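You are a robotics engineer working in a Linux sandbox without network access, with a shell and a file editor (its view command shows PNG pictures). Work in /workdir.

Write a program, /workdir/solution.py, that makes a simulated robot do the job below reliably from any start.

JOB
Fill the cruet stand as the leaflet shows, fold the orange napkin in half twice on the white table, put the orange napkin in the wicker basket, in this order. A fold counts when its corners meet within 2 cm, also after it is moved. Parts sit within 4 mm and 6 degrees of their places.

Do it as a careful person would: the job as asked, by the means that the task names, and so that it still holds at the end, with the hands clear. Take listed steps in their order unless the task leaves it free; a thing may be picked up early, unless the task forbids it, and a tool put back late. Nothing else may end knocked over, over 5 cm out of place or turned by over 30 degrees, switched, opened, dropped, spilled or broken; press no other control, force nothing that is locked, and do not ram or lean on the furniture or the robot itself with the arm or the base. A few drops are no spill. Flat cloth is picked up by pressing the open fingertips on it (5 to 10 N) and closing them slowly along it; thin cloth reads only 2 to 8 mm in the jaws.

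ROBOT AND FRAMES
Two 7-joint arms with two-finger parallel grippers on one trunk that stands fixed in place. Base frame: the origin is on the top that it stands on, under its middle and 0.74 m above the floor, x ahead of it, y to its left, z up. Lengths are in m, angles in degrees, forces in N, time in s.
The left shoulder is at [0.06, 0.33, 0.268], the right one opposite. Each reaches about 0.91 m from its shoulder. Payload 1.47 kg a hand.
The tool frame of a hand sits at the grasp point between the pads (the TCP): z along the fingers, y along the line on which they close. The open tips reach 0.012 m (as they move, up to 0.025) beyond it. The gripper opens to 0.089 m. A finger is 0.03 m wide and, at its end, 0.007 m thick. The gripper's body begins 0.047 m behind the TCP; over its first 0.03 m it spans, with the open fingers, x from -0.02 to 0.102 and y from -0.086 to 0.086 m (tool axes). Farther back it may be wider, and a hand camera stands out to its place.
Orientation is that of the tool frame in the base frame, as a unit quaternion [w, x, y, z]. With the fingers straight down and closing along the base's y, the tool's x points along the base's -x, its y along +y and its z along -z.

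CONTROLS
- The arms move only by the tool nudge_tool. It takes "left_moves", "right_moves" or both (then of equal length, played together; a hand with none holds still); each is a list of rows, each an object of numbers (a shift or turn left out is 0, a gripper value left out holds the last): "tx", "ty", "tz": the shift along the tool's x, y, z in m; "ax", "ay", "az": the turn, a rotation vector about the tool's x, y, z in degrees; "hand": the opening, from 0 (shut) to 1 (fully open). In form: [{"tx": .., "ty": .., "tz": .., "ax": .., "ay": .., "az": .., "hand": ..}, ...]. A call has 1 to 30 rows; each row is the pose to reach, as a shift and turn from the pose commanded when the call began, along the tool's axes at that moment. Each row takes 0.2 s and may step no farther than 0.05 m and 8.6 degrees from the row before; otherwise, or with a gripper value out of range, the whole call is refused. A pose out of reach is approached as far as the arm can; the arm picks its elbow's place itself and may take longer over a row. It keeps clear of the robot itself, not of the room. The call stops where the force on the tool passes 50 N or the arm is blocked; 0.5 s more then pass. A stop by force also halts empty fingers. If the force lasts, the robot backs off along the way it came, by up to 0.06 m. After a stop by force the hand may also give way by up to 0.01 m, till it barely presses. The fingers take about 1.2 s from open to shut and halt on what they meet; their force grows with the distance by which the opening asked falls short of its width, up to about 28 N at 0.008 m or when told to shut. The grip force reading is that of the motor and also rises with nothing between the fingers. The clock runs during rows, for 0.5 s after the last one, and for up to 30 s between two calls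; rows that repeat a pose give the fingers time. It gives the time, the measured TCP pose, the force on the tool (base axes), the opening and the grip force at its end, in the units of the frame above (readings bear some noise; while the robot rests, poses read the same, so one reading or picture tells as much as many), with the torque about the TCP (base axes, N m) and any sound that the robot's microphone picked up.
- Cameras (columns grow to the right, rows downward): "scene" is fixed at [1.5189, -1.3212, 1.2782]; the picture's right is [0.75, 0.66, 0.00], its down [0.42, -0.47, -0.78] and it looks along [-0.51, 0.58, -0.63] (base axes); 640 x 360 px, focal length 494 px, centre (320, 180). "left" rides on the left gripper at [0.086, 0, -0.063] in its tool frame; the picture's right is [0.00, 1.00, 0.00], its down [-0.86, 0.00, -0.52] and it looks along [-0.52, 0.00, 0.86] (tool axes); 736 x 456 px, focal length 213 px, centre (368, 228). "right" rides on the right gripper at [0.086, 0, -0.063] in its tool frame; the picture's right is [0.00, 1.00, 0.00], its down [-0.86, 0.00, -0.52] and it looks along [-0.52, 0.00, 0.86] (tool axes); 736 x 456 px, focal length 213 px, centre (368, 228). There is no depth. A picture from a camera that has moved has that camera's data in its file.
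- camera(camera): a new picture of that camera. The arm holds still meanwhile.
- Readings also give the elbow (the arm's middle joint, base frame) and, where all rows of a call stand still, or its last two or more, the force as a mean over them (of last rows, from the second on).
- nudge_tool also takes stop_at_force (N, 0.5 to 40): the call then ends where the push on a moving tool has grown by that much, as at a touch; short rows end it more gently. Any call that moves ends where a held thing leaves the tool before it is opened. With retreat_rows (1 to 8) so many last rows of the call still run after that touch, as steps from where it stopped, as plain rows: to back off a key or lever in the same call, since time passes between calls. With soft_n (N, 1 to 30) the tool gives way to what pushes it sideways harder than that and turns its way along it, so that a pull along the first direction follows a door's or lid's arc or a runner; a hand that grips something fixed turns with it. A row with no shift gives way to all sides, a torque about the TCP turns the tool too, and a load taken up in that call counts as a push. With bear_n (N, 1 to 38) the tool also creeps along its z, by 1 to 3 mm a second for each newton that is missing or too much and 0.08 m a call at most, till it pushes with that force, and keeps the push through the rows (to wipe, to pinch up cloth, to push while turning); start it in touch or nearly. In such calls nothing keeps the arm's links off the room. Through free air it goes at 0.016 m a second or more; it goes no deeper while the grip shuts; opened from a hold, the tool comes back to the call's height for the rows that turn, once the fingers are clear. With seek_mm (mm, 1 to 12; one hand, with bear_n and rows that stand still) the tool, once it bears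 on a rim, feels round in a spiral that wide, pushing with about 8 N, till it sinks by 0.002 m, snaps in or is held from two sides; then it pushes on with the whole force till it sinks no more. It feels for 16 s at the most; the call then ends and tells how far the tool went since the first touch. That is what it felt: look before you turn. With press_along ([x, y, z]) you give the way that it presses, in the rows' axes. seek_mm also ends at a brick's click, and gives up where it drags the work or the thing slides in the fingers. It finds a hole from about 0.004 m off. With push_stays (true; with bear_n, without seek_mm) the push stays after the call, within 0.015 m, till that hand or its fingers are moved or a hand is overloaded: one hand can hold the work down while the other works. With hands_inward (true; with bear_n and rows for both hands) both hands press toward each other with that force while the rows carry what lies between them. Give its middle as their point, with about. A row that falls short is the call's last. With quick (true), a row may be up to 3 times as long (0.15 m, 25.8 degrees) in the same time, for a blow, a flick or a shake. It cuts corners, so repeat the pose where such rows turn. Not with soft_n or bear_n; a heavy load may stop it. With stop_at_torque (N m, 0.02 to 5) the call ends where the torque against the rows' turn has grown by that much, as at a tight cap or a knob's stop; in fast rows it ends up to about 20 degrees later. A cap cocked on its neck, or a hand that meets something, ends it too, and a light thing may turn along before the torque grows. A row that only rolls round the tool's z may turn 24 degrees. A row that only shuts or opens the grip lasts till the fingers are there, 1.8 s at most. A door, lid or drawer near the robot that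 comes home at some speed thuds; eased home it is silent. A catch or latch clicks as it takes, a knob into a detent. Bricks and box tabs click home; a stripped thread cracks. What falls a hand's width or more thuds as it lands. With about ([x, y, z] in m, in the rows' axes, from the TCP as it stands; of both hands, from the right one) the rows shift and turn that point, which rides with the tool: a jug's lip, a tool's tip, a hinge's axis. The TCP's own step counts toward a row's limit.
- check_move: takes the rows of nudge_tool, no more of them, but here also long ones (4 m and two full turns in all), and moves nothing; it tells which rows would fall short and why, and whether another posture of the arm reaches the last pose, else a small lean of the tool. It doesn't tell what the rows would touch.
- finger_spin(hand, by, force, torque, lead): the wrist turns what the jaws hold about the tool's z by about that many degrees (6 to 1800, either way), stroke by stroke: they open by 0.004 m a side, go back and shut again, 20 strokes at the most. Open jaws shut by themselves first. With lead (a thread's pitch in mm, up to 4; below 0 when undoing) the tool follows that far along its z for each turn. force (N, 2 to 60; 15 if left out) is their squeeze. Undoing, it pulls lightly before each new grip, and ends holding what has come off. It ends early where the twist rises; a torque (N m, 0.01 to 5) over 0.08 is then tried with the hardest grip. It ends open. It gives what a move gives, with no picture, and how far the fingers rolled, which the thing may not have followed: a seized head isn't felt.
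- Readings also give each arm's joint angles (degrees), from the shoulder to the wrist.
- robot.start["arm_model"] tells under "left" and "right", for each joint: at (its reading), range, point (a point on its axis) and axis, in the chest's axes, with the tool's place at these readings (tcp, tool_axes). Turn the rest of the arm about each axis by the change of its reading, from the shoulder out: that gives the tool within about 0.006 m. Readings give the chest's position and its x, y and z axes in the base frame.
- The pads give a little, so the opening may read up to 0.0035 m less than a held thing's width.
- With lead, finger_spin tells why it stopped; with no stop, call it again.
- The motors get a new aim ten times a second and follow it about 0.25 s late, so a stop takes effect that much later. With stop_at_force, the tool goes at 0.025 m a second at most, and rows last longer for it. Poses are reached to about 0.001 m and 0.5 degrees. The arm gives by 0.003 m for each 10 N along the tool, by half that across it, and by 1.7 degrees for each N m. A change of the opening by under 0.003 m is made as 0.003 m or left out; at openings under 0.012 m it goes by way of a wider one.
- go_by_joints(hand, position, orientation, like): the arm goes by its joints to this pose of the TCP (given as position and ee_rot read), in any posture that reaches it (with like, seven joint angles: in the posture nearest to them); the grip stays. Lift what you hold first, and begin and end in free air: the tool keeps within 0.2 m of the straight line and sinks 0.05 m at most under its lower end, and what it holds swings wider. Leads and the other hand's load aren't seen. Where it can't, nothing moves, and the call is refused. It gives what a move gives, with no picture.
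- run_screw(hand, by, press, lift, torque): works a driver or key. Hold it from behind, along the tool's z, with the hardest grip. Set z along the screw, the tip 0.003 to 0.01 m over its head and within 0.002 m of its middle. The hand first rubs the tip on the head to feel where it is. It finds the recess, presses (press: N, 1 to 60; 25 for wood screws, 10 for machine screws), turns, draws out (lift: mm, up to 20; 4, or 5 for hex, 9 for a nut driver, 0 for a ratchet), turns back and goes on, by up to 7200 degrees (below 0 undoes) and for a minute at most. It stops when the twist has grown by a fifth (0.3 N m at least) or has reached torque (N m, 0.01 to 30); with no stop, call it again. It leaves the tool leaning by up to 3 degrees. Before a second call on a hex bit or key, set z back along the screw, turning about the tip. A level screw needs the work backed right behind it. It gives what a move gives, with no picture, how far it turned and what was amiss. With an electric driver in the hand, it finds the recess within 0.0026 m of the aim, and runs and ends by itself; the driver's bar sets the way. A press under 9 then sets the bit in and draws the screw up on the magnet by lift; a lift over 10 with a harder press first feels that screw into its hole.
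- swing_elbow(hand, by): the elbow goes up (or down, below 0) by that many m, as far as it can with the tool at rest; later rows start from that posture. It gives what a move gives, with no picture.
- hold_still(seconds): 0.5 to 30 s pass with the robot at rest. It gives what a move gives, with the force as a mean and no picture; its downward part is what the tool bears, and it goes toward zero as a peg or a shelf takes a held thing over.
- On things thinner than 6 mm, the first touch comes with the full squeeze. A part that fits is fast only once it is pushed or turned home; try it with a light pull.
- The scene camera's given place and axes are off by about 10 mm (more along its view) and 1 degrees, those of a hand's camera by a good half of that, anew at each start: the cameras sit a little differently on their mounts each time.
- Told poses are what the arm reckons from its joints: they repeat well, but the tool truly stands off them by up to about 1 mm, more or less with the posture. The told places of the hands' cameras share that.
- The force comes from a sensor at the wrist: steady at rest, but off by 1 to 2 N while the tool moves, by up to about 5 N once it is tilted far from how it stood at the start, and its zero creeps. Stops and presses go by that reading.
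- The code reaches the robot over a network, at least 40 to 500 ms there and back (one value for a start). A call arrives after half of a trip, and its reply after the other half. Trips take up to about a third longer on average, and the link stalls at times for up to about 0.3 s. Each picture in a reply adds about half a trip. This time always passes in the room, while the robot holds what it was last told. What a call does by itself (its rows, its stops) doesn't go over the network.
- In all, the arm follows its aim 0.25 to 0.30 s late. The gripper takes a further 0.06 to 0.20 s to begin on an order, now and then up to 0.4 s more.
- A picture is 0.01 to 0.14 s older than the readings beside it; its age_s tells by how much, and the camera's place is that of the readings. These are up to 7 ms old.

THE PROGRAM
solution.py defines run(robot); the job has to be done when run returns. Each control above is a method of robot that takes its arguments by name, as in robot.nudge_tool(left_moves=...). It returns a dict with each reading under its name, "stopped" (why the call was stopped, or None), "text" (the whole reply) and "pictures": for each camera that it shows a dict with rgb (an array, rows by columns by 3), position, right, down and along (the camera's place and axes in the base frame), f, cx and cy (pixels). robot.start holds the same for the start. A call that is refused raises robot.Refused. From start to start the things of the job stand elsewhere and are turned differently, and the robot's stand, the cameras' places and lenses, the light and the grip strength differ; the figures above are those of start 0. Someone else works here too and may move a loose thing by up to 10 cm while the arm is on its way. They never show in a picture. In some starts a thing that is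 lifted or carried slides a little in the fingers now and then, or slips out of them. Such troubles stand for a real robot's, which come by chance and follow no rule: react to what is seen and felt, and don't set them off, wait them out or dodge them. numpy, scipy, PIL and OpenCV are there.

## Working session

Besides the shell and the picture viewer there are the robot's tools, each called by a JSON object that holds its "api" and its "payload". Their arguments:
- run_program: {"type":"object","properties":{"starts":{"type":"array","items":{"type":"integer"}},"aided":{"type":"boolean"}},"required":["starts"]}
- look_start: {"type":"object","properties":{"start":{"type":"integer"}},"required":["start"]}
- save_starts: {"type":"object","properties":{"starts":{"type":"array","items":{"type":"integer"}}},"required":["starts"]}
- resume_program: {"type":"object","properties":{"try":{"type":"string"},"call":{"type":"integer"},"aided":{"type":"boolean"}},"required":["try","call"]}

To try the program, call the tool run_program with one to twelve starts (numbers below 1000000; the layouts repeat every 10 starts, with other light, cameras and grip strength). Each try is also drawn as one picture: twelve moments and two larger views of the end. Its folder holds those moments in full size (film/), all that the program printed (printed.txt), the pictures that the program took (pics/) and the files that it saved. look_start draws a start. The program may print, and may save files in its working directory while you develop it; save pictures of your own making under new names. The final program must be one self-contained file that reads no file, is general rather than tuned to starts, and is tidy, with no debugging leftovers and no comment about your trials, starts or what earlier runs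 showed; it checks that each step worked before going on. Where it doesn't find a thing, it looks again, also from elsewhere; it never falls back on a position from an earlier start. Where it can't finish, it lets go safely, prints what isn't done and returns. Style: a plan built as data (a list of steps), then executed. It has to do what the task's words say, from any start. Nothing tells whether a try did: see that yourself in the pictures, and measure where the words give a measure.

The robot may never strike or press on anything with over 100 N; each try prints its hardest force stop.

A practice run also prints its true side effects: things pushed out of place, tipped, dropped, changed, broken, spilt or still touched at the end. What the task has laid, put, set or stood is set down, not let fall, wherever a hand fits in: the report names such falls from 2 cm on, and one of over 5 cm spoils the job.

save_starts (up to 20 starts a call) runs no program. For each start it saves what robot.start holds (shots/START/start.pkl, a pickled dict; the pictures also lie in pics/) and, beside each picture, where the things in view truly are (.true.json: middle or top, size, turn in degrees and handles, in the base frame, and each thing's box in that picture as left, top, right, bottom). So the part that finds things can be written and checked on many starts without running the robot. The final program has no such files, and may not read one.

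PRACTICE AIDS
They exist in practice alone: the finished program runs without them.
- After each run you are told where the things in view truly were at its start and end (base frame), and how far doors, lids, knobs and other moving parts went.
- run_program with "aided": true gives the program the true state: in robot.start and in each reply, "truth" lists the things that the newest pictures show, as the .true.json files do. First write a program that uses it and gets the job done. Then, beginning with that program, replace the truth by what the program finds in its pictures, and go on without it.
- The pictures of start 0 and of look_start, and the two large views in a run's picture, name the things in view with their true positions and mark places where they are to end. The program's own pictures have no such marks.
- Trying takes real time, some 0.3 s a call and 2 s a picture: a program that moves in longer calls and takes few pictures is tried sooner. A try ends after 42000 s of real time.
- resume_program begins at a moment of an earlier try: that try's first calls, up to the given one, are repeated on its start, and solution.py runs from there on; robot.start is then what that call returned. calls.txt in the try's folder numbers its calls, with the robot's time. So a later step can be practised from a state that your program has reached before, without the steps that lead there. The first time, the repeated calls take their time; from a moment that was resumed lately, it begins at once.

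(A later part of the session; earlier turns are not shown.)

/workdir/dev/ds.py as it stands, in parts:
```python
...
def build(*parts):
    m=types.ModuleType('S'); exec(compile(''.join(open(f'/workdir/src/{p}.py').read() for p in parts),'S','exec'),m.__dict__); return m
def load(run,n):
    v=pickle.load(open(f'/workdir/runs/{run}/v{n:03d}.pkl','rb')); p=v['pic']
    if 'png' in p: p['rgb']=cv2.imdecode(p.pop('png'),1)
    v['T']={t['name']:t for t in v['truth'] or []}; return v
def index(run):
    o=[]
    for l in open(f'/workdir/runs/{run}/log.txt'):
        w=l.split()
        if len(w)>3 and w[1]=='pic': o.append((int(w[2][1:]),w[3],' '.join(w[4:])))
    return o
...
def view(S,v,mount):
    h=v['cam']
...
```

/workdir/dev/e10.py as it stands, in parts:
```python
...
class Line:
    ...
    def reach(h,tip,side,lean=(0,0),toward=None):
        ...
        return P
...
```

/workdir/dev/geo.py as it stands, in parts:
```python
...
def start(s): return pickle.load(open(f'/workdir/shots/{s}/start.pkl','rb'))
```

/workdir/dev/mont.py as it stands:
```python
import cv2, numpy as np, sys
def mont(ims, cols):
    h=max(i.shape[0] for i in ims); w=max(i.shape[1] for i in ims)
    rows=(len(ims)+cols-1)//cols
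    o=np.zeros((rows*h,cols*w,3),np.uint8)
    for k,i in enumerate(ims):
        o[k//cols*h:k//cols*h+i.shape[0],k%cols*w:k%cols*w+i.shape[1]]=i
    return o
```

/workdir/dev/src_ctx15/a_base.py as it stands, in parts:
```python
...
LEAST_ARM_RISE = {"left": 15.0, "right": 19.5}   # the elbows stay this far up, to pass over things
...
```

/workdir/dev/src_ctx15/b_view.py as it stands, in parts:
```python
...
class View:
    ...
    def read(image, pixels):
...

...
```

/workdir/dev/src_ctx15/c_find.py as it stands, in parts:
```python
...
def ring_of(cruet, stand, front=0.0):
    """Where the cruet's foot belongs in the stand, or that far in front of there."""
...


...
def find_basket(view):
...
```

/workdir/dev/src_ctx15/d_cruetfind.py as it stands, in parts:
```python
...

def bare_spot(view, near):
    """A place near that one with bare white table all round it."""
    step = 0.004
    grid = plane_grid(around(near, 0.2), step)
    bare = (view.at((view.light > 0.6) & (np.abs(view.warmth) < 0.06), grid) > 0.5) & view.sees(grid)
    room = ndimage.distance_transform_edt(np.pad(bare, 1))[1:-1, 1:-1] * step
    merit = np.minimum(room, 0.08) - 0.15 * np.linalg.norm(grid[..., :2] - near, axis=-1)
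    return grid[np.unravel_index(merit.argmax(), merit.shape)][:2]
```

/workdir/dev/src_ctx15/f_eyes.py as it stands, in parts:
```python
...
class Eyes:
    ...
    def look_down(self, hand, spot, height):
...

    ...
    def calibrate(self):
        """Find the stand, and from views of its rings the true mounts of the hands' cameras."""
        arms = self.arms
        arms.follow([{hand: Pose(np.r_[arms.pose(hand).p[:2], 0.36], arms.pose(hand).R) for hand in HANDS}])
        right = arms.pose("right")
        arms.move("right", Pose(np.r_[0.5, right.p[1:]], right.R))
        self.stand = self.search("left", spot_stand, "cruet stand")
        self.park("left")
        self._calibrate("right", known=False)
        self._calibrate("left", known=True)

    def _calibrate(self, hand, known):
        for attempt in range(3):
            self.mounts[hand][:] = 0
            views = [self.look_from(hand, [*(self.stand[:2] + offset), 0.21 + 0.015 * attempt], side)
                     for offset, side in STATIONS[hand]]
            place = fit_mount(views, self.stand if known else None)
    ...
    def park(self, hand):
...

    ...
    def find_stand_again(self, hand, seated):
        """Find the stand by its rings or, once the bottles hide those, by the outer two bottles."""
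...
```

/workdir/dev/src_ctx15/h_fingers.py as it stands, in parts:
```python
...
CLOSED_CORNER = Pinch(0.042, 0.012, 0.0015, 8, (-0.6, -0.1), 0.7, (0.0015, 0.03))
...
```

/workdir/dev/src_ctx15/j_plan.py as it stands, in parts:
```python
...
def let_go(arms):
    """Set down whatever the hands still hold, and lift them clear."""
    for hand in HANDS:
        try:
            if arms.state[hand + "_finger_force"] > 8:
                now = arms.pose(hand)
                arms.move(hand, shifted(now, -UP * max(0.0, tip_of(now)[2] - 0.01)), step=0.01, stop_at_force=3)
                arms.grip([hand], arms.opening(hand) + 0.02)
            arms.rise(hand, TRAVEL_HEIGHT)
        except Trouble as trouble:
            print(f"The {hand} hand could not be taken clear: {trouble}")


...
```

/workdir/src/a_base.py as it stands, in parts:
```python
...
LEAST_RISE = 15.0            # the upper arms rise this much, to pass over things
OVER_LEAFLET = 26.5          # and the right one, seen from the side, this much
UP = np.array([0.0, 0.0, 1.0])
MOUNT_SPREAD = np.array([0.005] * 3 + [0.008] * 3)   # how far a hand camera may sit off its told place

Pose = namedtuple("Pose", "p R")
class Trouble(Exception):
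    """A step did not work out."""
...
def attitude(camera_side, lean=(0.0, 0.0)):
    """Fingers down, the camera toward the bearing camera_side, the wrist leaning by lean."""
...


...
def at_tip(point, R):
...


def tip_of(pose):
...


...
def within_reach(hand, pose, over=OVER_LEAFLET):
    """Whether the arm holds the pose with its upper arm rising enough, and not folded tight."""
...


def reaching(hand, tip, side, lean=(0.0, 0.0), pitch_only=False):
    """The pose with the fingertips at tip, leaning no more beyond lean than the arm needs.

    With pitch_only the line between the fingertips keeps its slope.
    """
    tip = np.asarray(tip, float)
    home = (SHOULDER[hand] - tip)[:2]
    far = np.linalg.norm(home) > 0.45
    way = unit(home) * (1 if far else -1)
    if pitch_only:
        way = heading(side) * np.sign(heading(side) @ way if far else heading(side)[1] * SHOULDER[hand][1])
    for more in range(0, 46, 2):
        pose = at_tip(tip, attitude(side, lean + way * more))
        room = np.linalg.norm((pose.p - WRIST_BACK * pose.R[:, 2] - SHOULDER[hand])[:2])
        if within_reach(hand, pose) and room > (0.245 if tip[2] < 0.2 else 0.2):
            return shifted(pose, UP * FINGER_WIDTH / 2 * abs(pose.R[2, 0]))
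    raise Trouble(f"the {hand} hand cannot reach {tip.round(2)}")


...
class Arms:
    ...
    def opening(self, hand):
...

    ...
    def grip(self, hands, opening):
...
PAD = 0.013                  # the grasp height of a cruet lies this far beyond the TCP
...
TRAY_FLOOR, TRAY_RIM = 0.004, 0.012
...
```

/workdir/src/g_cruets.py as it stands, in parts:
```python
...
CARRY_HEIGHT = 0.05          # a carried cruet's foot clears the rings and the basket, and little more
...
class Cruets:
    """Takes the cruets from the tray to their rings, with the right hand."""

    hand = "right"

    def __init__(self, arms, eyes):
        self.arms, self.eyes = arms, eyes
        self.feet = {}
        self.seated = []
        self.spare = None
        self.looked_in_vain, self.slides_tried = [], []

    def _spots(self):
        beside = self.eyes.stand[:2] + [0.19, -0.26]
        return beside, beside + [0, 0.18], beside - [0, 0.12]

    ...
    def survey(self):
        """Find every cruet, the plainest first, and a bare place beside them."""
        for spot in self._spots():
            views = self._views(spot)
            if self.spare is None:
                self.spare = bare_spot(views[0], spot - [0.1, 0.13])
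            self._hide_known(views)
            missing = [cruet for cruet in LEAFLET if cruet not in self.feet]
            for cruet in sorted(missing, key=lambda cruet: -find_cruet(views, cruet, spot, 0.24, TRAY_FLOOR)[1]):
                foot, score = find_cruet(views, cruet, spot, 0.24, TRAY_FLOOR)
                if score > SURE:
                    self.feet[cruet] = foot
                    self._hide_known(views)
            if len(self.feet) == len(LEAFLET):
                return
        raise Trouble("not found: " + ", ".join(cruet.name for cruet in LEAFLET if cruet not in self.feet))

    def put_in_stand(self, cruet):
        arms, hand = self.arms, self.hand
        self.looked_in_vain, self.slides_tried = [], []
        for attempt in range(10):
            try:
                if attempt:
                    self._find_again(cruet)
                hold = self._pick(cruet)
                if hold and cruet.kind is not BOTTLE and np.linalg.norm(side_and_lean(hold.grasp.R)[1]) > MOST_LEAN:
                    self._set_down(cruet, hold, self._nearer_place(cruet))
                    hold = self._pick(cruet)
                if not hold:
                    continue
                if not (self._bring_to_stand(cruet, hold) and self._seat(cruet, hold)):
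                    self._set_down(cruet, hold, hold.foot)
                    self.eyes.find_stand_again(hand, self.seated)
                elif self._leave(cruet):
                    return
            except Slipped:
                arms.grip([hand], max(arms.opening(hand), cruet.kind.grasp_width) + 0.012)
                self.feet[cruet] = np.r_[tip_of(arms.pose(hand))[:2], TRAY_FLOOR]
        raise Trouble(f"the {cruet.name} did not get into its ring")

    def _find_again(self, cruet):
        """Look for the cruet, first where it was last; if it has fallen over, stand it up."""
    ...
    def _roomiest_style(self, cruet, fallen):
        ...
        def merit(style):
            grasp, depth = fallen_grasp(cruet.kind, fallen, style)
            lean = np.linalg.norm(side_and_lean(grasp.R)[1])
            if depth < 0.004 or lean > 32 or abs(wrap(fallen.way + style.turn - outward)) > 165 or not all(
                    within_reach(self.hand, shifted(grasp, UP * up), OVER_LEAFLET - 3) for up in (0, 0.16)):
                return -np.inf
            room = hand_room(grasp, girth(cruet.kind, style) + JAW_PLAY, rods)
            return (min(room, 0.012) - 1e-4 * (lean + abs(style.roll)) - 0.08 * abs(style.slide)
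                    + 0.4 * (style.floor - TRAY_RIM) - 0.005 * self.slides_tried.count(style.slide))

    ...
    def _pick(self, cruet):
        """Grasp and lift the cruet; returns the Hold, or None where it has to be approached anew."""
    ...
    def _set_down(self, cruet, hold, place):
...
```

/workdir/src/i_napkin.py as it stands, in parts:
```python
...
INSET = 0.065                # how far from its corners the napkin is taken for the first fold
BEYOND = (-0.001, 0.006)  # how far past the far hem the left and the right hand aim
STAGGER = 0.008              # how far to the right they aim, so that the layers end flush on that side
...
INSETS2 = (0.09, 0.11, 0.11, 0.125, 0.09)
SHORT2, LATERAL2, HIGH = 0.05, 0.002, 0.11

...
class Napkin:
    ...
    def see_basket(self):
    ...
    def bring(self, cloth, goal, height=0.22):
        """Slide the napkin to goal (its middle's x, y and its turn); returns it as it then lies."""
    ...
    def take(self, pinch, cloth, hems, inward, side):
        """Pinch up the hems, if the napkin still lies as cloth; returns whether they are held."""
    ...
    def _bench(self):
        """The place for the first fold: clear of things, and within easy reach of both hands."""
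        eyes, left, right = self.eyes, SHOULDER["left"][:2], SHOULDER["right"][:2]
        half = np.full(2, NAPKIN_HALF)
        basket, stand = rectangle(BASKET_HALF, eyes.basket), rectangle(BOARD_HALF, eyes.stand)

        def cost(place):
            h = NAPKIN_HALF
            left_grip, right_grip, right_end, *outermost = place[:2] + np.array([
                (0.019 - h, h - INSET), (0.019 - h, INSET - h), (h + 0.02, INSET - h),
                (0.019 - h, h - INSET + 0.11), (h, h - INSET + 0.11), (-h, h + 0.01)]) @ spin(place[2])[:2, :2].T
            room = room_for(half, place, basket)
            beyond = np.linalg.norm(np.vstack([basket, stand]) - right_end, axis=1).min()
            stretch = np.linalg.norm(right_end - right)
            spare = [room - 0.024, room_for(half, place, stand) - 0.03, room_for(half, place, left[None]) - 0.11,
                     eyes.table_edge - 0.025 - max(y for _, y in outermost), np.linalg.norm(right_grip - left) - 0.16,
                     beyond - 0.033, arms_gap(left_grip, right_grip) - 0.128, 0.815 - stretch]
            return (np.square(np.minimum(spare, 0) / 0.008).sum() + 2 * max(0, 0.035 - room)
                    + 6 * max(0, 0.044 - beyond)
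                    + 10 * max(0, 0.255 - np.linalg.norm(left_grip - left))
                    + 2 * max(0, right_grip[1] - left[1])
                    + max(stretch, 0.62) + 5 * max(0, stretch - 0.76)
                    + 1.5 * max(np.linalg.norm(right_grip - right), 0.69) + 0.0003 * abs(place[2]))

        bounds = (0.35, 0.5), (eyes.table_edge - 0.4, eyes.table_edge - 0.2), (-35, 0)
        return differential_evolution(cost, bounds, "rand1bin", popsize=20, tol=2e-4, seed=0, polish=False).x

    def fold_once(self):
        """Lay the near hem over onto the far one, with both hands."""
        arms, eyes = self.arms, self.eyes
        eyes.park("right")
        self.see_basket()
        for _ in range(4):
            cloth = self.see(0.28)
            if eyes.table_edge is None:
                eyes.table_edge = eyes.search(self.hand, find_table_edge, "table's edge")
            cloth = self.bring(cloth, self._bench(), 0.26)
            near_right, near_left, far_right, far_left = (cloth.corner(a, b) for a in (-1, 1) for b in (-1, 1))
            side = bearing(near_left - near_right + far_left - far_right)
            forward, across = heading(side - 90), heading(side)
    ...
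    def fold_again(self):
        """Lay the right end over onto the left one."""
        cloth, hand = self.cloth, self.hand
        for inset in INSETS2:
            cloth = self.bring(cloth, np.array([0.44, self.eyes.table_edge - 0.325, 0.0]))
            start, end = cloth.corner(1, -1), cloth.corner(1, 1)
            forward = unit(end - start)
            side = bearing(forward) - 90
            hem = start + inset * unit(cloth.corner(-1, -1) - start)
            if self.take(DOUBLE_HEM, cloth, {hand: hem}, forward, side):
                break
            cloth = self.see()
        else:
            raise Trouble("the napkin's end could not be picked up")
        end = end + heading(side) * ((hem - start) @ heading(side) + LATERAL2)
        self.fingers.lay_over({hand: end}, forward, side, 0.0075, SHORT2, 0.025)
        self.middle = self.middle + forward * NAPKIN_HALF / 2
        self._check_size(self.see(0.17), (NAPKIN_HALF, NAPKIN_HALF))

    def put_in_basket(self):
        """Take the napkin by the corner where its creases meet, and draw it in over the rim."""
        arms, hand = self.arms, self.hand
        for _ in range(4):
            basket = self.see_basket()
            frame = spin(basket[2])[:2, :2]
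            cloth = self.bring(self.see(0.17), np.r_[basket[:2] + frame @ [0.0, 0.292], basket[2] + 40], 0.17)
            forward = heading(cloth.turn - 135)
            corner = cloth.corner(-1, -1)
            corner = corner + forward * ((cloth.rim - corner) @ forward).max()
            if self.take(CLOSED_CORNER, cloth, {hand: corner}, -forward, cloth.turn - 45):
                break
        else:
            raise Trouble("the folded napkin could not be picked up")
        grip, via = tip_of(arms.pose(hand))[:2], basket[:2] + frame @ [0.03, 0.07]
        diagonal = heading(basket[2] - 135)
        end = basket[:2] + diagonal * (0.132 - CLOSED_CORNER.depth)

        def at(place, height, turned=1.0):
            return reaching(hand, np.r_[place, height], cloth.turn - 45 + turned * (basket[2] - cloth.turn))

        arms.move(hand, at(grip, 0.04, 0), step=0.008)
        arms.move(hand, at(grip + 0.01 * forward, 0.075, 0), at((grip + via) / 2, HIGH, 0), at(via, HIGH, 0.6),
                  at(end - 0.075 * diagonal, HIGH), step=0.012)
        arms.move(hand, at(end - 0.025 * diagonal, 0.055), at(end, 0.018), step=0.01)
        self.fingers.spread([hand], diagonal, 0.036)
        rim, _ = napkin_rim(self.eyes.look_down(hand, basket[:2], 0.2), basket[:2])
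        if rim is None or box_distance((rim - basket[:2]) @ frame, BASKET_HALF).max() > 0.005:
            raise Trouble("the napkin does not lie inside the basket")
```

```bash
cd /workdir; sed -i 's/differential_evolution(cost, bounds, "rand1bin", popsize=20, tol=2e-4, seed=0, polish=False).x/differential_evolution(cost, bounds, strategy="rand1bin", tol=5e-4, seed=0, polish=False).x/' src/i_napkin.py; cd dev; python t33.py 2>&1 | tail -30
```

```text
4 [0.699, 0.159, 5] [  0.4     0.372 -20.699] {'room': 24, 'stand': 37, 'sh': 131, 'edge': 98, 'rg': 159, 'beyond': 33, 'gap': 128, 'lg': 306, 'stretch': 720, 'rgs': 676}
4b [0.6964, 0.1614, 4.5] [  0.399   0.374 -20.703] {'room': 23, 'stand': 39, 'sh': 129, 'edge': 96, 'rg': 158, 'beyond': 32, 'gap': 127, 'lg': 306, 'stretch': 720, 'rgs': 677}
    {'room': 22, 'stand': 43, 'sh': 132, 'edge': 94, 'rg': 160, 'beyond': 29, 'gap': 128, 'lg': 307, 'stretch': 726, 'rgs': 678} {'room': 28, 'stand': 48, 'sh': 126, 'edge': 89, 'rg': 155, 'beyond': 34, 'gap': 125, 'lg': 306, 'stretch': 726, 'rgs': 682}
3 [0.705, 0.18, 0] [  0.395   0.403 -15.394] {'room': 39, 'stand': 30, 'sh': 132, 'edge': 125, 'rg': 160, 'beyond': 35, 'gap': 128, 'lg': 305, 'stretch': 759, 'rgs': 689}
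3m [0.705, 0.18, 0] [ 0.381  0.448 -7.728] {'room': 50, 'stand': 42, 'sh': 131, 'edge': 94, 'rg': 159, 'beyond': 33, 'gap': 128, 'lg': 306, 'stretch': 815, 'rgs': 710}
4m [0.6964, 0.1614, 4.5] [ 0.378  0.428 -3.196] {'room': 26, 'stand': 37, 'sh': 141, 'edge': 74, 'rg': 160, 'beyond': 39, 'gap': 139, 'lg': 273, 'stretch': 815, 'rgs': 679}
048_start2  [  0.405   0.125 -25.   ] [  0.407   0.179 -25.561] [59, 90, 207, 35, 245, 47, 189, 256, 578, 506] 0.2s lean 0.0
048_start21  [  0.4     0.326 -25.   ] [  0.403   0.327 -28.137] [32, 30, 132, 86, 160, 49, 128, 306, 661, 655] 0.6s lean 0.0
048_start23  [  0.395   0.405 -15.   ] [  0.395   0.403 -15.326] [53, 30, 132, 123, 160, 33, 128, 305, 760, 689] 0.6s lean 14.0
048_start24  [ 0.385  0.432 -5.   ] [  0.399   0.374 -20.699] [23, 38, 130, 96, 158, 32, 127, 306, 720, 677] 0.8s lean 4.0
048_start27  [  0.405   0.244 -25.   ] [  0.399   0.247 -24.457] [46, 55, 171, 67, 195, 49, 164, 256, 617, 565] 0.2s lean 0.0
048_start29  [  0.415   0.185 -25.   ] [  0.412   0.181 -23.964] [49, 80, 210, 34, 250, 45, 191, 256, 589, 505] 0.2s lean 0.0
048_start30  [  0.4     0.252 -25.   ] [  0.398   0.252 -24.619] [40, 59, 169, 65, 191, 46, 161, 258, 619, 570] 0.2s lean 0.0
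048_start38  [  0.4     0.188 -30.   ] [  0.397   0.165 -29.023] [53, 63, 203, 50, 239, 45, 186, 255, 548, 500] 0.2s lean 0.0
048_start39  [  0.415   0.188 -25.   ] [  0.41    0.142 -24.352] [36, 40, 224, 76, 278, 48, 203, 256, 564, 469] 0.2s lean 0.0
048_start5  [  0.4    0.28 -30.  ] [  0.387   0.278 -26.979] [74, 34, 144, 84, 163, 60, 143, 265, 620, 600] 0.3s lean 0.0
048_start6  [  0.395   0.259 -25.   ] [  0.398   0.254 -25.25 ] [61, 62, 166, 59, 188, 45, 159, 260, 618, 574] 0.3s lean 0.0
0.76 16.0; 0.78 22.0; 0.8 30.0; 0.81 38.0; 0.82 X
0.83 X
0.84 X
```

```bash
cd /workdir; python - <<'E'
def sub(f,a,b):
    s=open('src/'+f).read(); assert s.count(a)==1,(f,a,s.count(a)); open('src/'+f,'w').write(s.replace(a,b))
sub('a_base.py','''    for more in range(0, 46, 2):
        pose = at_tip(tip, attitude(side, lean + way * more))''','''    for over, more in itertools.product((OVER_LEAFLET, JUST_OVER_LEAFLET), range(0, 46, 2)):
        pose = at_tip(tip, attitude(side, lean + way * more))''')
sub('a_base.py','if within_reach(hand, pose) and room >','if within_reach(hand, pose, over) and room >')
sub('a_base.py','''OVER_LEAFLET = 26.5          # and the right one, seen from the side, this much
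''','''OVER_LEAFLET = 26.5          # and the right one, seen from the side, this much
JUST_OVER_LEAFLET = 23.5
''')
sub('g_cruets.py','OVER_LEAFLET - 3)','JUST_OVER_LEAFLET)')
sub('i_napkin.py','0.815 - stretch','0.805 - stretch')
sub('i_napkin.py','BEYOND = (-0.001, 0.006)  #','BEYOND = (0.001, 0.008)      #')
sub('i_napkin.py','0.05, 0.002, 0.11','0.048, 0.001, 0.06')
sub('i_napkin.py','at(grip + 0.01 * forward, 0.075, 0)','at(grip + 0.01 * forward, HIGH, 0)')
sub('i_napkin.py','at(end - 0.025 * diagonal, 0.055)','at(end - 0.025 * diagonal, 0.05)')
sub('g_cruets.py','''    """Takes the cruets from the tray to their rings, with the right hand."""

    hand = "right"

    def __init__(self, arms, eyes):
        self.arms, self.eyes = arms, eyes
''','''    """Takes the cruets from the tray to their rings; the left hand helps out where the right one falls short."""

    def __init__(self, arms, eyes):
        self.arms, self.eyes = arms, eyes
        self.hand = "right"
''')
sub('g_cruets.py','''        arms, hand = self.arms, self.hand
        self.looked_in_vain, self.slides_tried = [], []
        for attempt in range(10):
            try:
                if attempt:
                    self._find_again(cruet)
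                hold = self._pick(cruet)
''','''        arms = self.arms
        self.looked_in_vain, self.slides_tried = [], []
        for attempt in range(10):
            try:
                self._use("right")
                if attempt:
                    self._find_again(cruet)
                relay = None if self._reaches_ring(cruet) else self._relay_place()
                hold = self._pick(cruet)
                if hold and relay is not None:
                    self._set_down(cruet, hold, relay)
                    self._use("left")
                    hold = self._pick(cruet)
''')
sub('g_cruets.py','self.eyes.find_stand_again(hand, self.seated)\n                elif','self.eyes.find_stand_again(self.hand, self.seated)\n                elif')
sub('g_cruets.py','''                arms.grip([hand], max(arms.opening(hand), cruet.kind.grasp_width) + 0.012)
                self.feet[cruet] = np.r_[tip_of(arms.pose(hand))[:2], TRAY_FLOOR]
        raise Trouble(f"the {cruet.name} did not get into its ring")
''','''                arms.grip([self.hand], max(arms.opening(self.hand), cruet.kind.grasp_width) + 0.012)
                self.feet[cruet] = np.r_[tip_of(arms.pose(self.hand))[:2], TRAY_FLOOR]
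        raise Trouble(f"the {cruet.name} did not get into its ring")

    def _use(self, hand):
        if hand != self.hand:
            self.eyes.park(self.hand)
            self.hand = hand

    def _reaches_ring(self, cruet):
        entry = ring_of(cruet, self.eyes.stand, 0.06)[:2]
        pose = Pose(np.r_[entry, CARRY_HEIGHT + cruet.kind.grasp + PAD], attitude(0))
        return within_reach(self.hand, pose, JUST_OVER_LEAFLET)

    def _relay_place(self):
        """A bare place beside the stand that both hands reach."""
        near = self.eyes.stand[:2] + [0.02, -0.2]
        return np.r_[bare_spot(self.eyes.look_down(self.hand, near, 0.22), near, 0.05), 0.0]
''')
sub('d_cruetfind.py','def bare_spot(view, near):','def bare_spot(view, near, enough):')
sub('d_cruetfind.py','np.minimum(room, 0.08)','np.minimum(room, enough)')
sub('g_cruets.py','spot - [0.1, 0.13])','spot - [0.1, 0.13], 0.08)')
sub('j_plan.py','''            if arms.state[hand + "_finger_force"] > 8:
''','''            if arms.state[hand + "_finger_force"] > 3:
''')
sub('i_napkin.py','''        eyes.park("right")
        self.see_basket()''','''        eyes.park("right")
        self.see_basket()''')
E
cat dev/mock30.py
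```

```text
import sys; sys.path.insert(0,'/workdir/dev')
from mock import *
import collide, io, contextlib, importlib, time
os.makedirs('/tmp/mock',exist_ok=True); os.chdir('/tmp/mock')
import solution as S
class M(Mock):
    def __init__(s,k):
        super().__init__(k); s.T={t['name']:t for t in s.start['truth']}; s.W=collide.world(s.T); s.near={}; s.calls=s.pics=0; s.st['time_s']=0
        ty=s.T['white table']['top'][1]; s.W['leaflet']=collide.cKDTree(collide.box((-.1,.1),(-.21,.21),(0,.265))*[0,1,1]+[0.25,ty-.35,0])
    def nudge_tool(s,left_moves=None,right_moves=None,**kw):
        st0=dict(s.st); n=len(left_moves or right_moves); tag=S.TAG(); s.calls+=1
        for i in sorted(set(list(range(1,n,3))+[n])):
            s.st=dict(st0); r=super().nudge_tool(left_moves and left_moves[:i],right_moves and right_moves[:i],**kw)
            for h in ('left','right'):
                if abs(s.st[h+'_joint angles'][6])>165: s.near[tag+' J7'+h]=int(s.st[h+'_joint angles'][6])
                P=S.Pose(np.array(s.st[h+'_position']),Rot.from_quat(np.roll(s.st[h+'_ee_rot'],-1)).as_matrix())
                if (left_moves if h=='left' else right_moves):
                    k=dict(S.LEAST_ARM_RISE); S.LEAST_ARM_RISE[h]-=4
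                    if not S.within_reach(h,P): s.near[tag+' reach'+h]=P.p.round(2).tolist()
                    S.LEAST_ARM_RISE.update(k)
            for name,d in collide.gaps(s.st,s.W).items():
                if d<0.012 and not ('put_in_stand' in tag and name=='r-stand'): key=tag+' '+name; s.near[key]=min(s.near.get(key,99),int(d*1000))
        if '_pick' in tag and (right_moves or [{}])[-1].get('hand')==0: s.st['right_opening']=sys._getframe(4).f_locals.get('kind',None).grasp_width if 'kind' in sys._getframe(4).f_locals else 0.025
        if 'pinch' in tag and (left_moves or [{}])[-1].get('hand')==0: s.st['left_opening']=s.st['right_opening']=0.004
        return dict(s.st)
    def camera(s,camera): s.pics+=1; return {'pictures':{camera:{'rgb':np.zeros((2,2,3),np.uint8)}}}
def patch(m):
    T=m.T; st=np.r_[T['cruet stand']['centre'][:2],T['cruet stand']['yaw']-90]; B=T['wicker basket inside']
    N={'p':np.r_[T['orange napkin']['centre'][:2],0],'h':np.array([.1715,.1715])}
    S.View=lambda *a: S.namedtuple('V','hide_cruet')(lambda *a:0); S.spot_stand=S.fit_stand=S.fit_mount=lambda *a: st; S.fit_lines=lambda *a,**k:(st,1); S.find_basket=lambda v: np.r_[B['top'][:2],B['yaw']-90]
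    S.find_cruet=lambda v,c,centre,reach,floor:(np.r_[centre[:2] if reach<.2 else next(t for n,t in T.items() if c.name in n)['centre'][:2],floor],.3)
    S.spot_napkin=lambda v:N['p'][:2]; S.find_table_edge=lambda v:T['white table']['top'][1]+.595
    def rim(v,near,basket=None):
        t=np.linspace(-1,1,150); e=t*0+1; P=np.vstack([np.c_[t,e],np.c_[t,-e],np.c_[e,t],np.c_[-e,t]])*N['h']@S.spin(N['p'][2])[:2,:2].T+(near if basket is None else N['p'][:2]); return P,np.ones(len(P),bool)
    S.napkin_rim=rim; S.Napkin._hem_close_up=lambda s,h,c,hem,i:hem
    def slide(s,h,pl): O[0](s,h,pl); N['p']=N['p']+pl[-1]-pl[0]; m.near.setdefault('slides',[]).append(N['p'].round(3).tolist())
    def lay(s,ends,f,*a,**k): O[1](s,ends,f,*a,**k); N['p'][:2]+=f*.085; N['h']=np.array([.088,.1715 if len(ends)==2 else .088])
    S.Fingers.slide,S.Fingers.lay_over=slide,lay
O=S.Fingers.slide,S.Fingers.lay_over
for k in [int(a) for a in sys.argv[1:]] or range(10):
    m=M(k); patch(m); o=io.StringIO(); S.OUT.clear(); t0=time.time()
    with contextlib.redirect_stdout(o): S.run(m)
    print(k,m.calls,m.pics,int(m.st['time_s']),'%.0fs'%(time.time()-t0),o.getvalue().strip()[:700].replace('The stand is filled, and the napkin lies folded in the basket.\n','OK '),m.near)
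```

```bash
cd /workdir; python - <<'E'
def sub(f,a,b):
    s=open(f).read(); assert s.count(a)==1,(f,a,s.count(a)); open(f,'w').write(s.replace(a,b))
sub('src/g_cruets.py','return within_reach(self.hand, pose, JUST_OVER_LEAFLET)','return within_reach(self.hand, pose)')
sub('dev/mock30.py','''                    k=dict(S.LEAST_ARM_RISE); S.LEAST_ARM_RISE[h]-=4
                    if not S.within_reach(h,P): s.near[tag+' reach'+h]=P.p.round(2).tolist()
                    S.LEAST_ARM_RISE.update(k)
''','''                    S.LEAST_RISE-=3
                    if not S.within_reach(h,P,23): s.near[tag+' reach'+h]=P.p.round(2).tolist()
                    S.LEAST_RISE+=3
''')
sub('dev/mock30.py',"s.T={t['name']:t for t in s.start['truth']};","s.T={t['name']:t for t in s.start['truth']}; s.T['cruet stand']['centre'][1]+=float(os.environ.get('DY',0));")
sub('dev/mock30.py',"""        if '_pick' in tag and (right_moves or [{}])[-1].get('hand')==0: s.st['right_opening']=sys""","""        if '_pick' in tag and (right_moves or left_moves)[-1].get('hand')==0: s.st[('right' if right_moves else 'left')+'_opening']=sys""")
sub('dev/mock30.py',"name=='r-stand')","name[1:]=='-stand')")
sub('dev/mock30.py',"    S.napkin_rim=rim;","    S.Cruets._hide_known=lambda *a,**k:0; S.bare_spot=lambda v,near,e:near\n    S.napkin_rim=rim;")
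E
dev/build.sh dev/hooks2.py; python dev/mock30.py 2>&1 | cut -c1-600; DY=.05 python dev/mock30.py 3 | cut -c1-1200;  DY=.09 python dev/mock30.py 3 4 1| cut -c1-1200
```

```text
0 199 51 375 4s OK o 4.0 4.0  o 4.0  o 4.0 {'slides': [[0.397, 0.243, -25.174], [0.44, 0.245, 0.0], [0.68, 0.297, 44.0]], 'put_in_basket/spread/nudge_tool l-basket': 8, 'put_in_basket/look_down/rise/nudge_tool l-basket': 10}
1 210 53 391 5s OK peppe setdown o 4.0 4.0  o 4.0  o 4.0 {'slides': [[0.403, 0.327, -28.001], [0.44, 0.345, 0.0], [0.688, 0.379, 41.0]], 'put_in_basket/spread/nudge_tool l-basket': 8, 'put_in_basket/look_down/rise/nudge_tool l-basket': 10}
2 199 51 375 4s OK o 4.0 4.0  o 4.0  o 4.0 {'slides': [[0.408, 0.14, -25.853], [0.44, 0.145, 0.0], [0.709, 0.175, 38.0]], 'put_in_basket/spread/nudge_tool l-basket': 5, 'put_in_basket/spread/nudge_tool l-stand': 9, 'put_in_basket/look_down/rise/nudge_tool l-basket': 10}
3 199 51 382 5s OK o 4.0 4.0  o 4.0  o 4.0 {'calibrate/nudge_tool J7left': -172, 'calibrate/park/glide/nudge_tool J7left': -166, 'slides': [[0.395, 0.403, -15.376], [0.44, 0.445, -0.0], [0.695, 0.418, 43.0]], 'fold_once/lay/lay_over/stroke/nudge_tool r-basket': 8, 'fold_once/_clear_right_hand/rise/nudge_tool reachright': [0.46, 0.26, 0.23], 'put_in_basket/spread/nudge_tool l-basket': 8, 'put_in_basket/look_down/rise/nudge_tool l-basket': 10}
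4 198 51 370 4s OK o 4.0 4.0  o 4.0  o 4.0 {'calibrate/nudge_tool J7left': -169, 'slides': [[0.4, 0.372, -20.636], [0.44, 0.395, 0.0], [0.674, 0.45, 45.0]], 'fold_once/lay/lay_over/stroke/nudge_tool r-basket': 6, 'fold_once/_clear_right_hand/rise/nudge_tool reachright': [0.45, 0.23, 0.22], 'put_in_basket/spread/nudge_tool l-basket': 8, 'put_in_basket/look_down/rise/nudge_tool l-basket': 10}
5 199 51 378 4s OK o 4.0 4.0  o 4.0  o 4.0 {'slides': [[0.389, 0.278, -27.324], [0.44, 0.295, 0.0], [0.665, 0.282, 48.0]], 'put_in_basket/spread/nudge_tool l-basket': 7, 'put_in_basket/look_down/rise/nudge_tool l-basket': 10}
6 199 51 374 4s OK o 4.0 4.0  o 4.0  o 4.0 {'slides': [[0.396, 0.257, -25.606], [0.44, 0.245, -0.0], [0.683, 0.25, 42.0]], 'put_in_basket/spread/nudge_tool l-basket': 7, 'put_in_basket/look_down/rise/nudge_tool l-basket': 10}
7 199 51 373 4s OK o 4.0 4.0  o 4.0  o 4.0 {'slides': [[0.394, 0.259, -25.217], [0.44, 0.245, 0.0], [0.704, 0.283, 38.0]], 'put_in_basket/spread/nudge_tool l-basket': 8, 'put_in_basket/look_down/rise/nudge_tool l-basket': 10}
8 210 53 390 4s OK peppe setdown o 4.0 4.0  o 4.0  o 4.0 {'slides': [[0.399, 0.141, -28.058], [0.44, 0.145, 0.0], [0.646, 0.178, 50.0]], 'put_in_basket/spread/nudge_tool l-basket': 5, 'put_in_basket/look_down/rise/nudge_tool l-basket': 11}
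9 210 53 392 4s OK peppe setdown o 4.0 4.0  o 4.0  o 4.0 {'slides': [[0.408, 0.139, -24.523], [0.44, 0.145, -0.0], [0.716, 0.203, 38.0]], 'put_in_basket/spread/nudge_tool l-basket': 5, 'put_in_basket/look_down/rise/nudge_tool l-basket': 10}
3 212 54 405 4s OK tooth setdown o 4.0 4.0  o 4.0  o 4.0 {'calibrate/nudge_tool J7left': -172, 'calibrate/park/glide/nudge_tool J7left': -166, 'slides': [[0.385, 0.439, -9.048], [0.44, 0.445, -0.0], [0.695, 0.418, 43.0]], 'fold_once/_clear_right_hand/rise/nudge_tool reachright': [0.46, 0.3, 0.23], 'put_in_basket/spread/nudge_tool l-basket': 8, 'put_in_basket/look_down/rise/nudge_tool l-basket': 10}
3 240 60 451 5s OK vineg setdown papri setdown tooth setdown o 4.0 4.0  o 4.0  o 4.0 {'calibrate/nudge_tool J7left': -172, 'calibrate/park/glide/nudge_tool J7left': -166, 'slides': [[0.371, 0.475, -11.829], [0.44, 0.445, 0.0], [0.695, 0.418, 43.0]], 'fold_once/take/poise/glide/nudge_tool r-base': 5, 'fold_once/take/poise/nudge_tool r-base': 6, 'fold_once/take/pinch/nudge_tool r-base': 7, 'fold_once/take/pinch/_level/nudge_tool r-base': 7, 'fold_once/lay/lay_over/nudge_tool r-stand': 2, 'fold_once/lay/lay_over/spread/nudge_tool r-stand': 0, 'fold_once/lay/lay_over/stroke/nudge_tool r-stand': 1, 'fold_once/_clear_right_hand/rise/nudge_tool reachright': [0.44, 0.33, 0.22], 'fold_again/take/poise/nudge_tool l-stand': 1, 'fold_again/take/pinch/nudge_tool l-stand': 1, 'fold_again/take/pinch/_level/nudge_tool l-stand': 3, 'put_in_basket/spread/nudge_tool l-basket': 8, 'put_in_basket/look_down/rise/nudge_tool l-basket': 10}
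4 211 54 392 4s OK tooth setdown o 4.0 4.0  o 4.0  o 4.0 {'calibrate/nudge_tool J7left': -169, 'slides': [[0.382, 0.426, -6.033], [0.44, 0.395, -0.0], [0.674, 0.45, 45.0]], 'fold_once/lay/lay_over/stroke/nudge_tool r-basket': 2, 'fold_once/_clear_right_hand/rise/nudge_tool reachright': [0.47, 0.3, 0.22], 'fold_again/take/poise/nudge_tool l-stand': 0, 'fold_again/take/pinch/nudge_tool l-stand': 0, 'fold_again/take/pinch/_level/nudge_tool l-stand': 1, 'put_in_basket/spread/nudge_tool l-basket': 8, 'put_in_basket/look_down/rise/nudge_tool l-basket': 10}
1 210 53 399 4s OK peppe setdown o 4.0 4.0  o 4.0  o 4.0 {'slides': [[0.394, 0.395, -14.141], [0.44, 0.345, 0.0], [0.688, 0.379, 41.0]], 'fold_once/lay/lay_over/stroke/nudge_tool r-basket': 8, 'fold_once/_clear_right_hand/rise/nudge_tool reachright': [0.46, 0.26, 0.23], 'fold_again/take/poise/nudge_tool l-stand': 0, 'fold_again/take/pinch/nudge_tool l-stand': 0, 'fold_again/take/pinch/_level/nudge_tool l-stand': 1, 'put_in_basket/spread/nudge_tool l-basket': 8, 'put_in_basket/look_down/rise/nudge_tool l-basket': 10}
```

```bash
cd /workdir; python - <<'E'
def sub(f,a,b):
    s=open(f).read(); assert s.count(a)==1,(f,a,s.count(a)); open(f,'w').write(s.replace(a,b))
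sub('src/i_napkin.py','''        cloth, hand = self.cloth, self.hand
''','''        cloth, hand = self.cloth, self.hand
        place = np.array([0.44, max(self.eyes.table_edge - 0.325, self.eyes.stand[1] + 0.345), 0.0])
''')
sub('src/i_napkin.py','self.bring(cloth, np.array([0.44, self.eyes.table_edge - 0.325, 0.0]))','self.bring(cloth, place)')
E
cd dev; cat > t34.py <<'E'
from ds import *
import os
for r in sorted(os.listdir('../runs')):
    if r[:3] not in sys.argv[1].split(','): continue
    prev={}; o=[]
    try: ix=index(r)
    except Exception: continue
    for n,c,t in ix:
        try: v=pickle.load(open(f'../runs/{r}/v{n:03d}.pkl','rb'))
        except Exception: continue
        for T in v['truth'] or []:
            k=T['name']
            if 'centre' not in T: continue
            p=np.array(T['centre']); w=k.split()[1] if k.startswith('table') else k.split()[0]
            if k in prev and np.linalg.norm(p-prev[k][0])>.02:
                mine=(w in t or w in prev[k][1]) and ('_bring' in t or '_leave' in t or '_bring' in prev[k][1] or p[2]>prev[k][0][2]+.005) or ('napkin' in k and ('bring' in t or t.count('/')<3 and 'close' not in t))
                if not mine and abs(p[2]-prev[k][0][2])<.003: o.append((k,t[-38:],(p-prev[k][0])[:2].round(3).tolist()))
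            prev[k]=p,t
    if o: print(r,o[:4])
E
python t34.py 029,037,042,043,045,048 | cut -c1-400
```

```text
048_start13 [('cruet stand', 'calibrate/_calibrate', [0.021, 0.052])]
048_start21 [('table pepper shaker', 'put_in_stand:pepper/_pick', [-0.1, 0.08])]
048_start29 [('table pepper shaker', 'put_in_stand:pepper/_pick', [-0.11, 0.066])]
048_start38 [('table pepper shaker', 'put_in_stand:pepper/_pick', [-0.112, 0.064])]
048_start39 [('table pepper shaker', 'put_in_stand:pepper/_pick', [-0.109, 0.069])]
```

```bash
cd /workdir/dev; python - <<'E'
from ds import *
S=build('a_base','b_view','c_find')
for r in ('051_start30','048_start2','048_start21','048_start38','048_start5'):
    o=[]
    for n,c,t in index(r):
        if c=='left' and ('note' in t or t.startswith('put_in_basket/take') or t.startswith('put_in_basket/bring')):
            v=load(r,n); b=S.find_basket(view(S,v,v['mount'])); T=v['T'].get('wicker basket')
            o.append((t[-8:],None if b is None or not T else (np.r_[(b[:2]-T['centre'][:2])*1000,b[2]-((T['yaw']+45)%90-45)]).round(1).tolist()))
    print(r,o)
E
```

```text
051_start30 [('note', None), ('note', None), ('note', None), ('note', None), ('note', None), ('note', None), ('note', None)]
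048_start2 [('ook_down', [0.6, -1.0, 0.0]), ('close_up', None)]
048_start21 [('ook_down', [-1.5, -28.5, -0.6]), ('close_up', None)]
048_start38 [('ook_down', [1.1, 0.3, 0.7]), ('close_up', None)]
048_start5 [('ook_down', [0.2, -1.6, 0.4]), ('close_up', None)]
```

```bash
cd /workdir; python - <<'E'
def sub(f,a,b):
    s=open(f).read(); assert s.count(a)==1,(f,a,s.count(a)); open(f,'w').write(s.replace(a,b))
sub('src/i_napkin.py','''            if self.take(CLOSED_CORNER, cloth, {hand: corner}, -forward, cloth.turn - 45):
''','''            basket_stays = np.linalg.norm((self.see_basket() - basket)[:2]) < 0.008
            if basket_stays and self.take(CLOSED_CORNER, cloth, {hand: corner}, -forward, cloth.turn - 45):
''')
sub('src/i_napkin.py','0.048, 0.001, 0.06','0.048, 0.001, 0.056')
E
dev/build.sh dev/hooks2.py; python dev/mock30.py 2 3 | cut -c1-300
```

```text
2 200 52 377 4s OK o 4.0 4.0  o 4.0  o 4.0 {'slides': [[0.408, 0.14, -25.853], [0.44, 0.145, 0.0], [0.709, 0.175, 38.0]], 'put_in_basket/spread/nudge_tool l-basket': 5, 'put_in_basket/spread/nudge_tool l-stand': 9, 'put_in_basket/look_down/rise/nudge_tool l-basket': 10}
3 200 52 384 4s OK o 4.0 4.0  o 4.0  o 4.0 {'calibrate/nudge_tool J7left': -172, 'calibrate/park/glide/nudge_tool J7left': -166, 'slides': [[0.395, 0.403, -15.376], [0.44, 0.445, -0.0], [0.695, 0.418, 43.0]], 'fold_once/lay/lay_over/stroke/nudge_tool r-basket': 8, 'fold_once/_clear_right_hand/rise/n
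```

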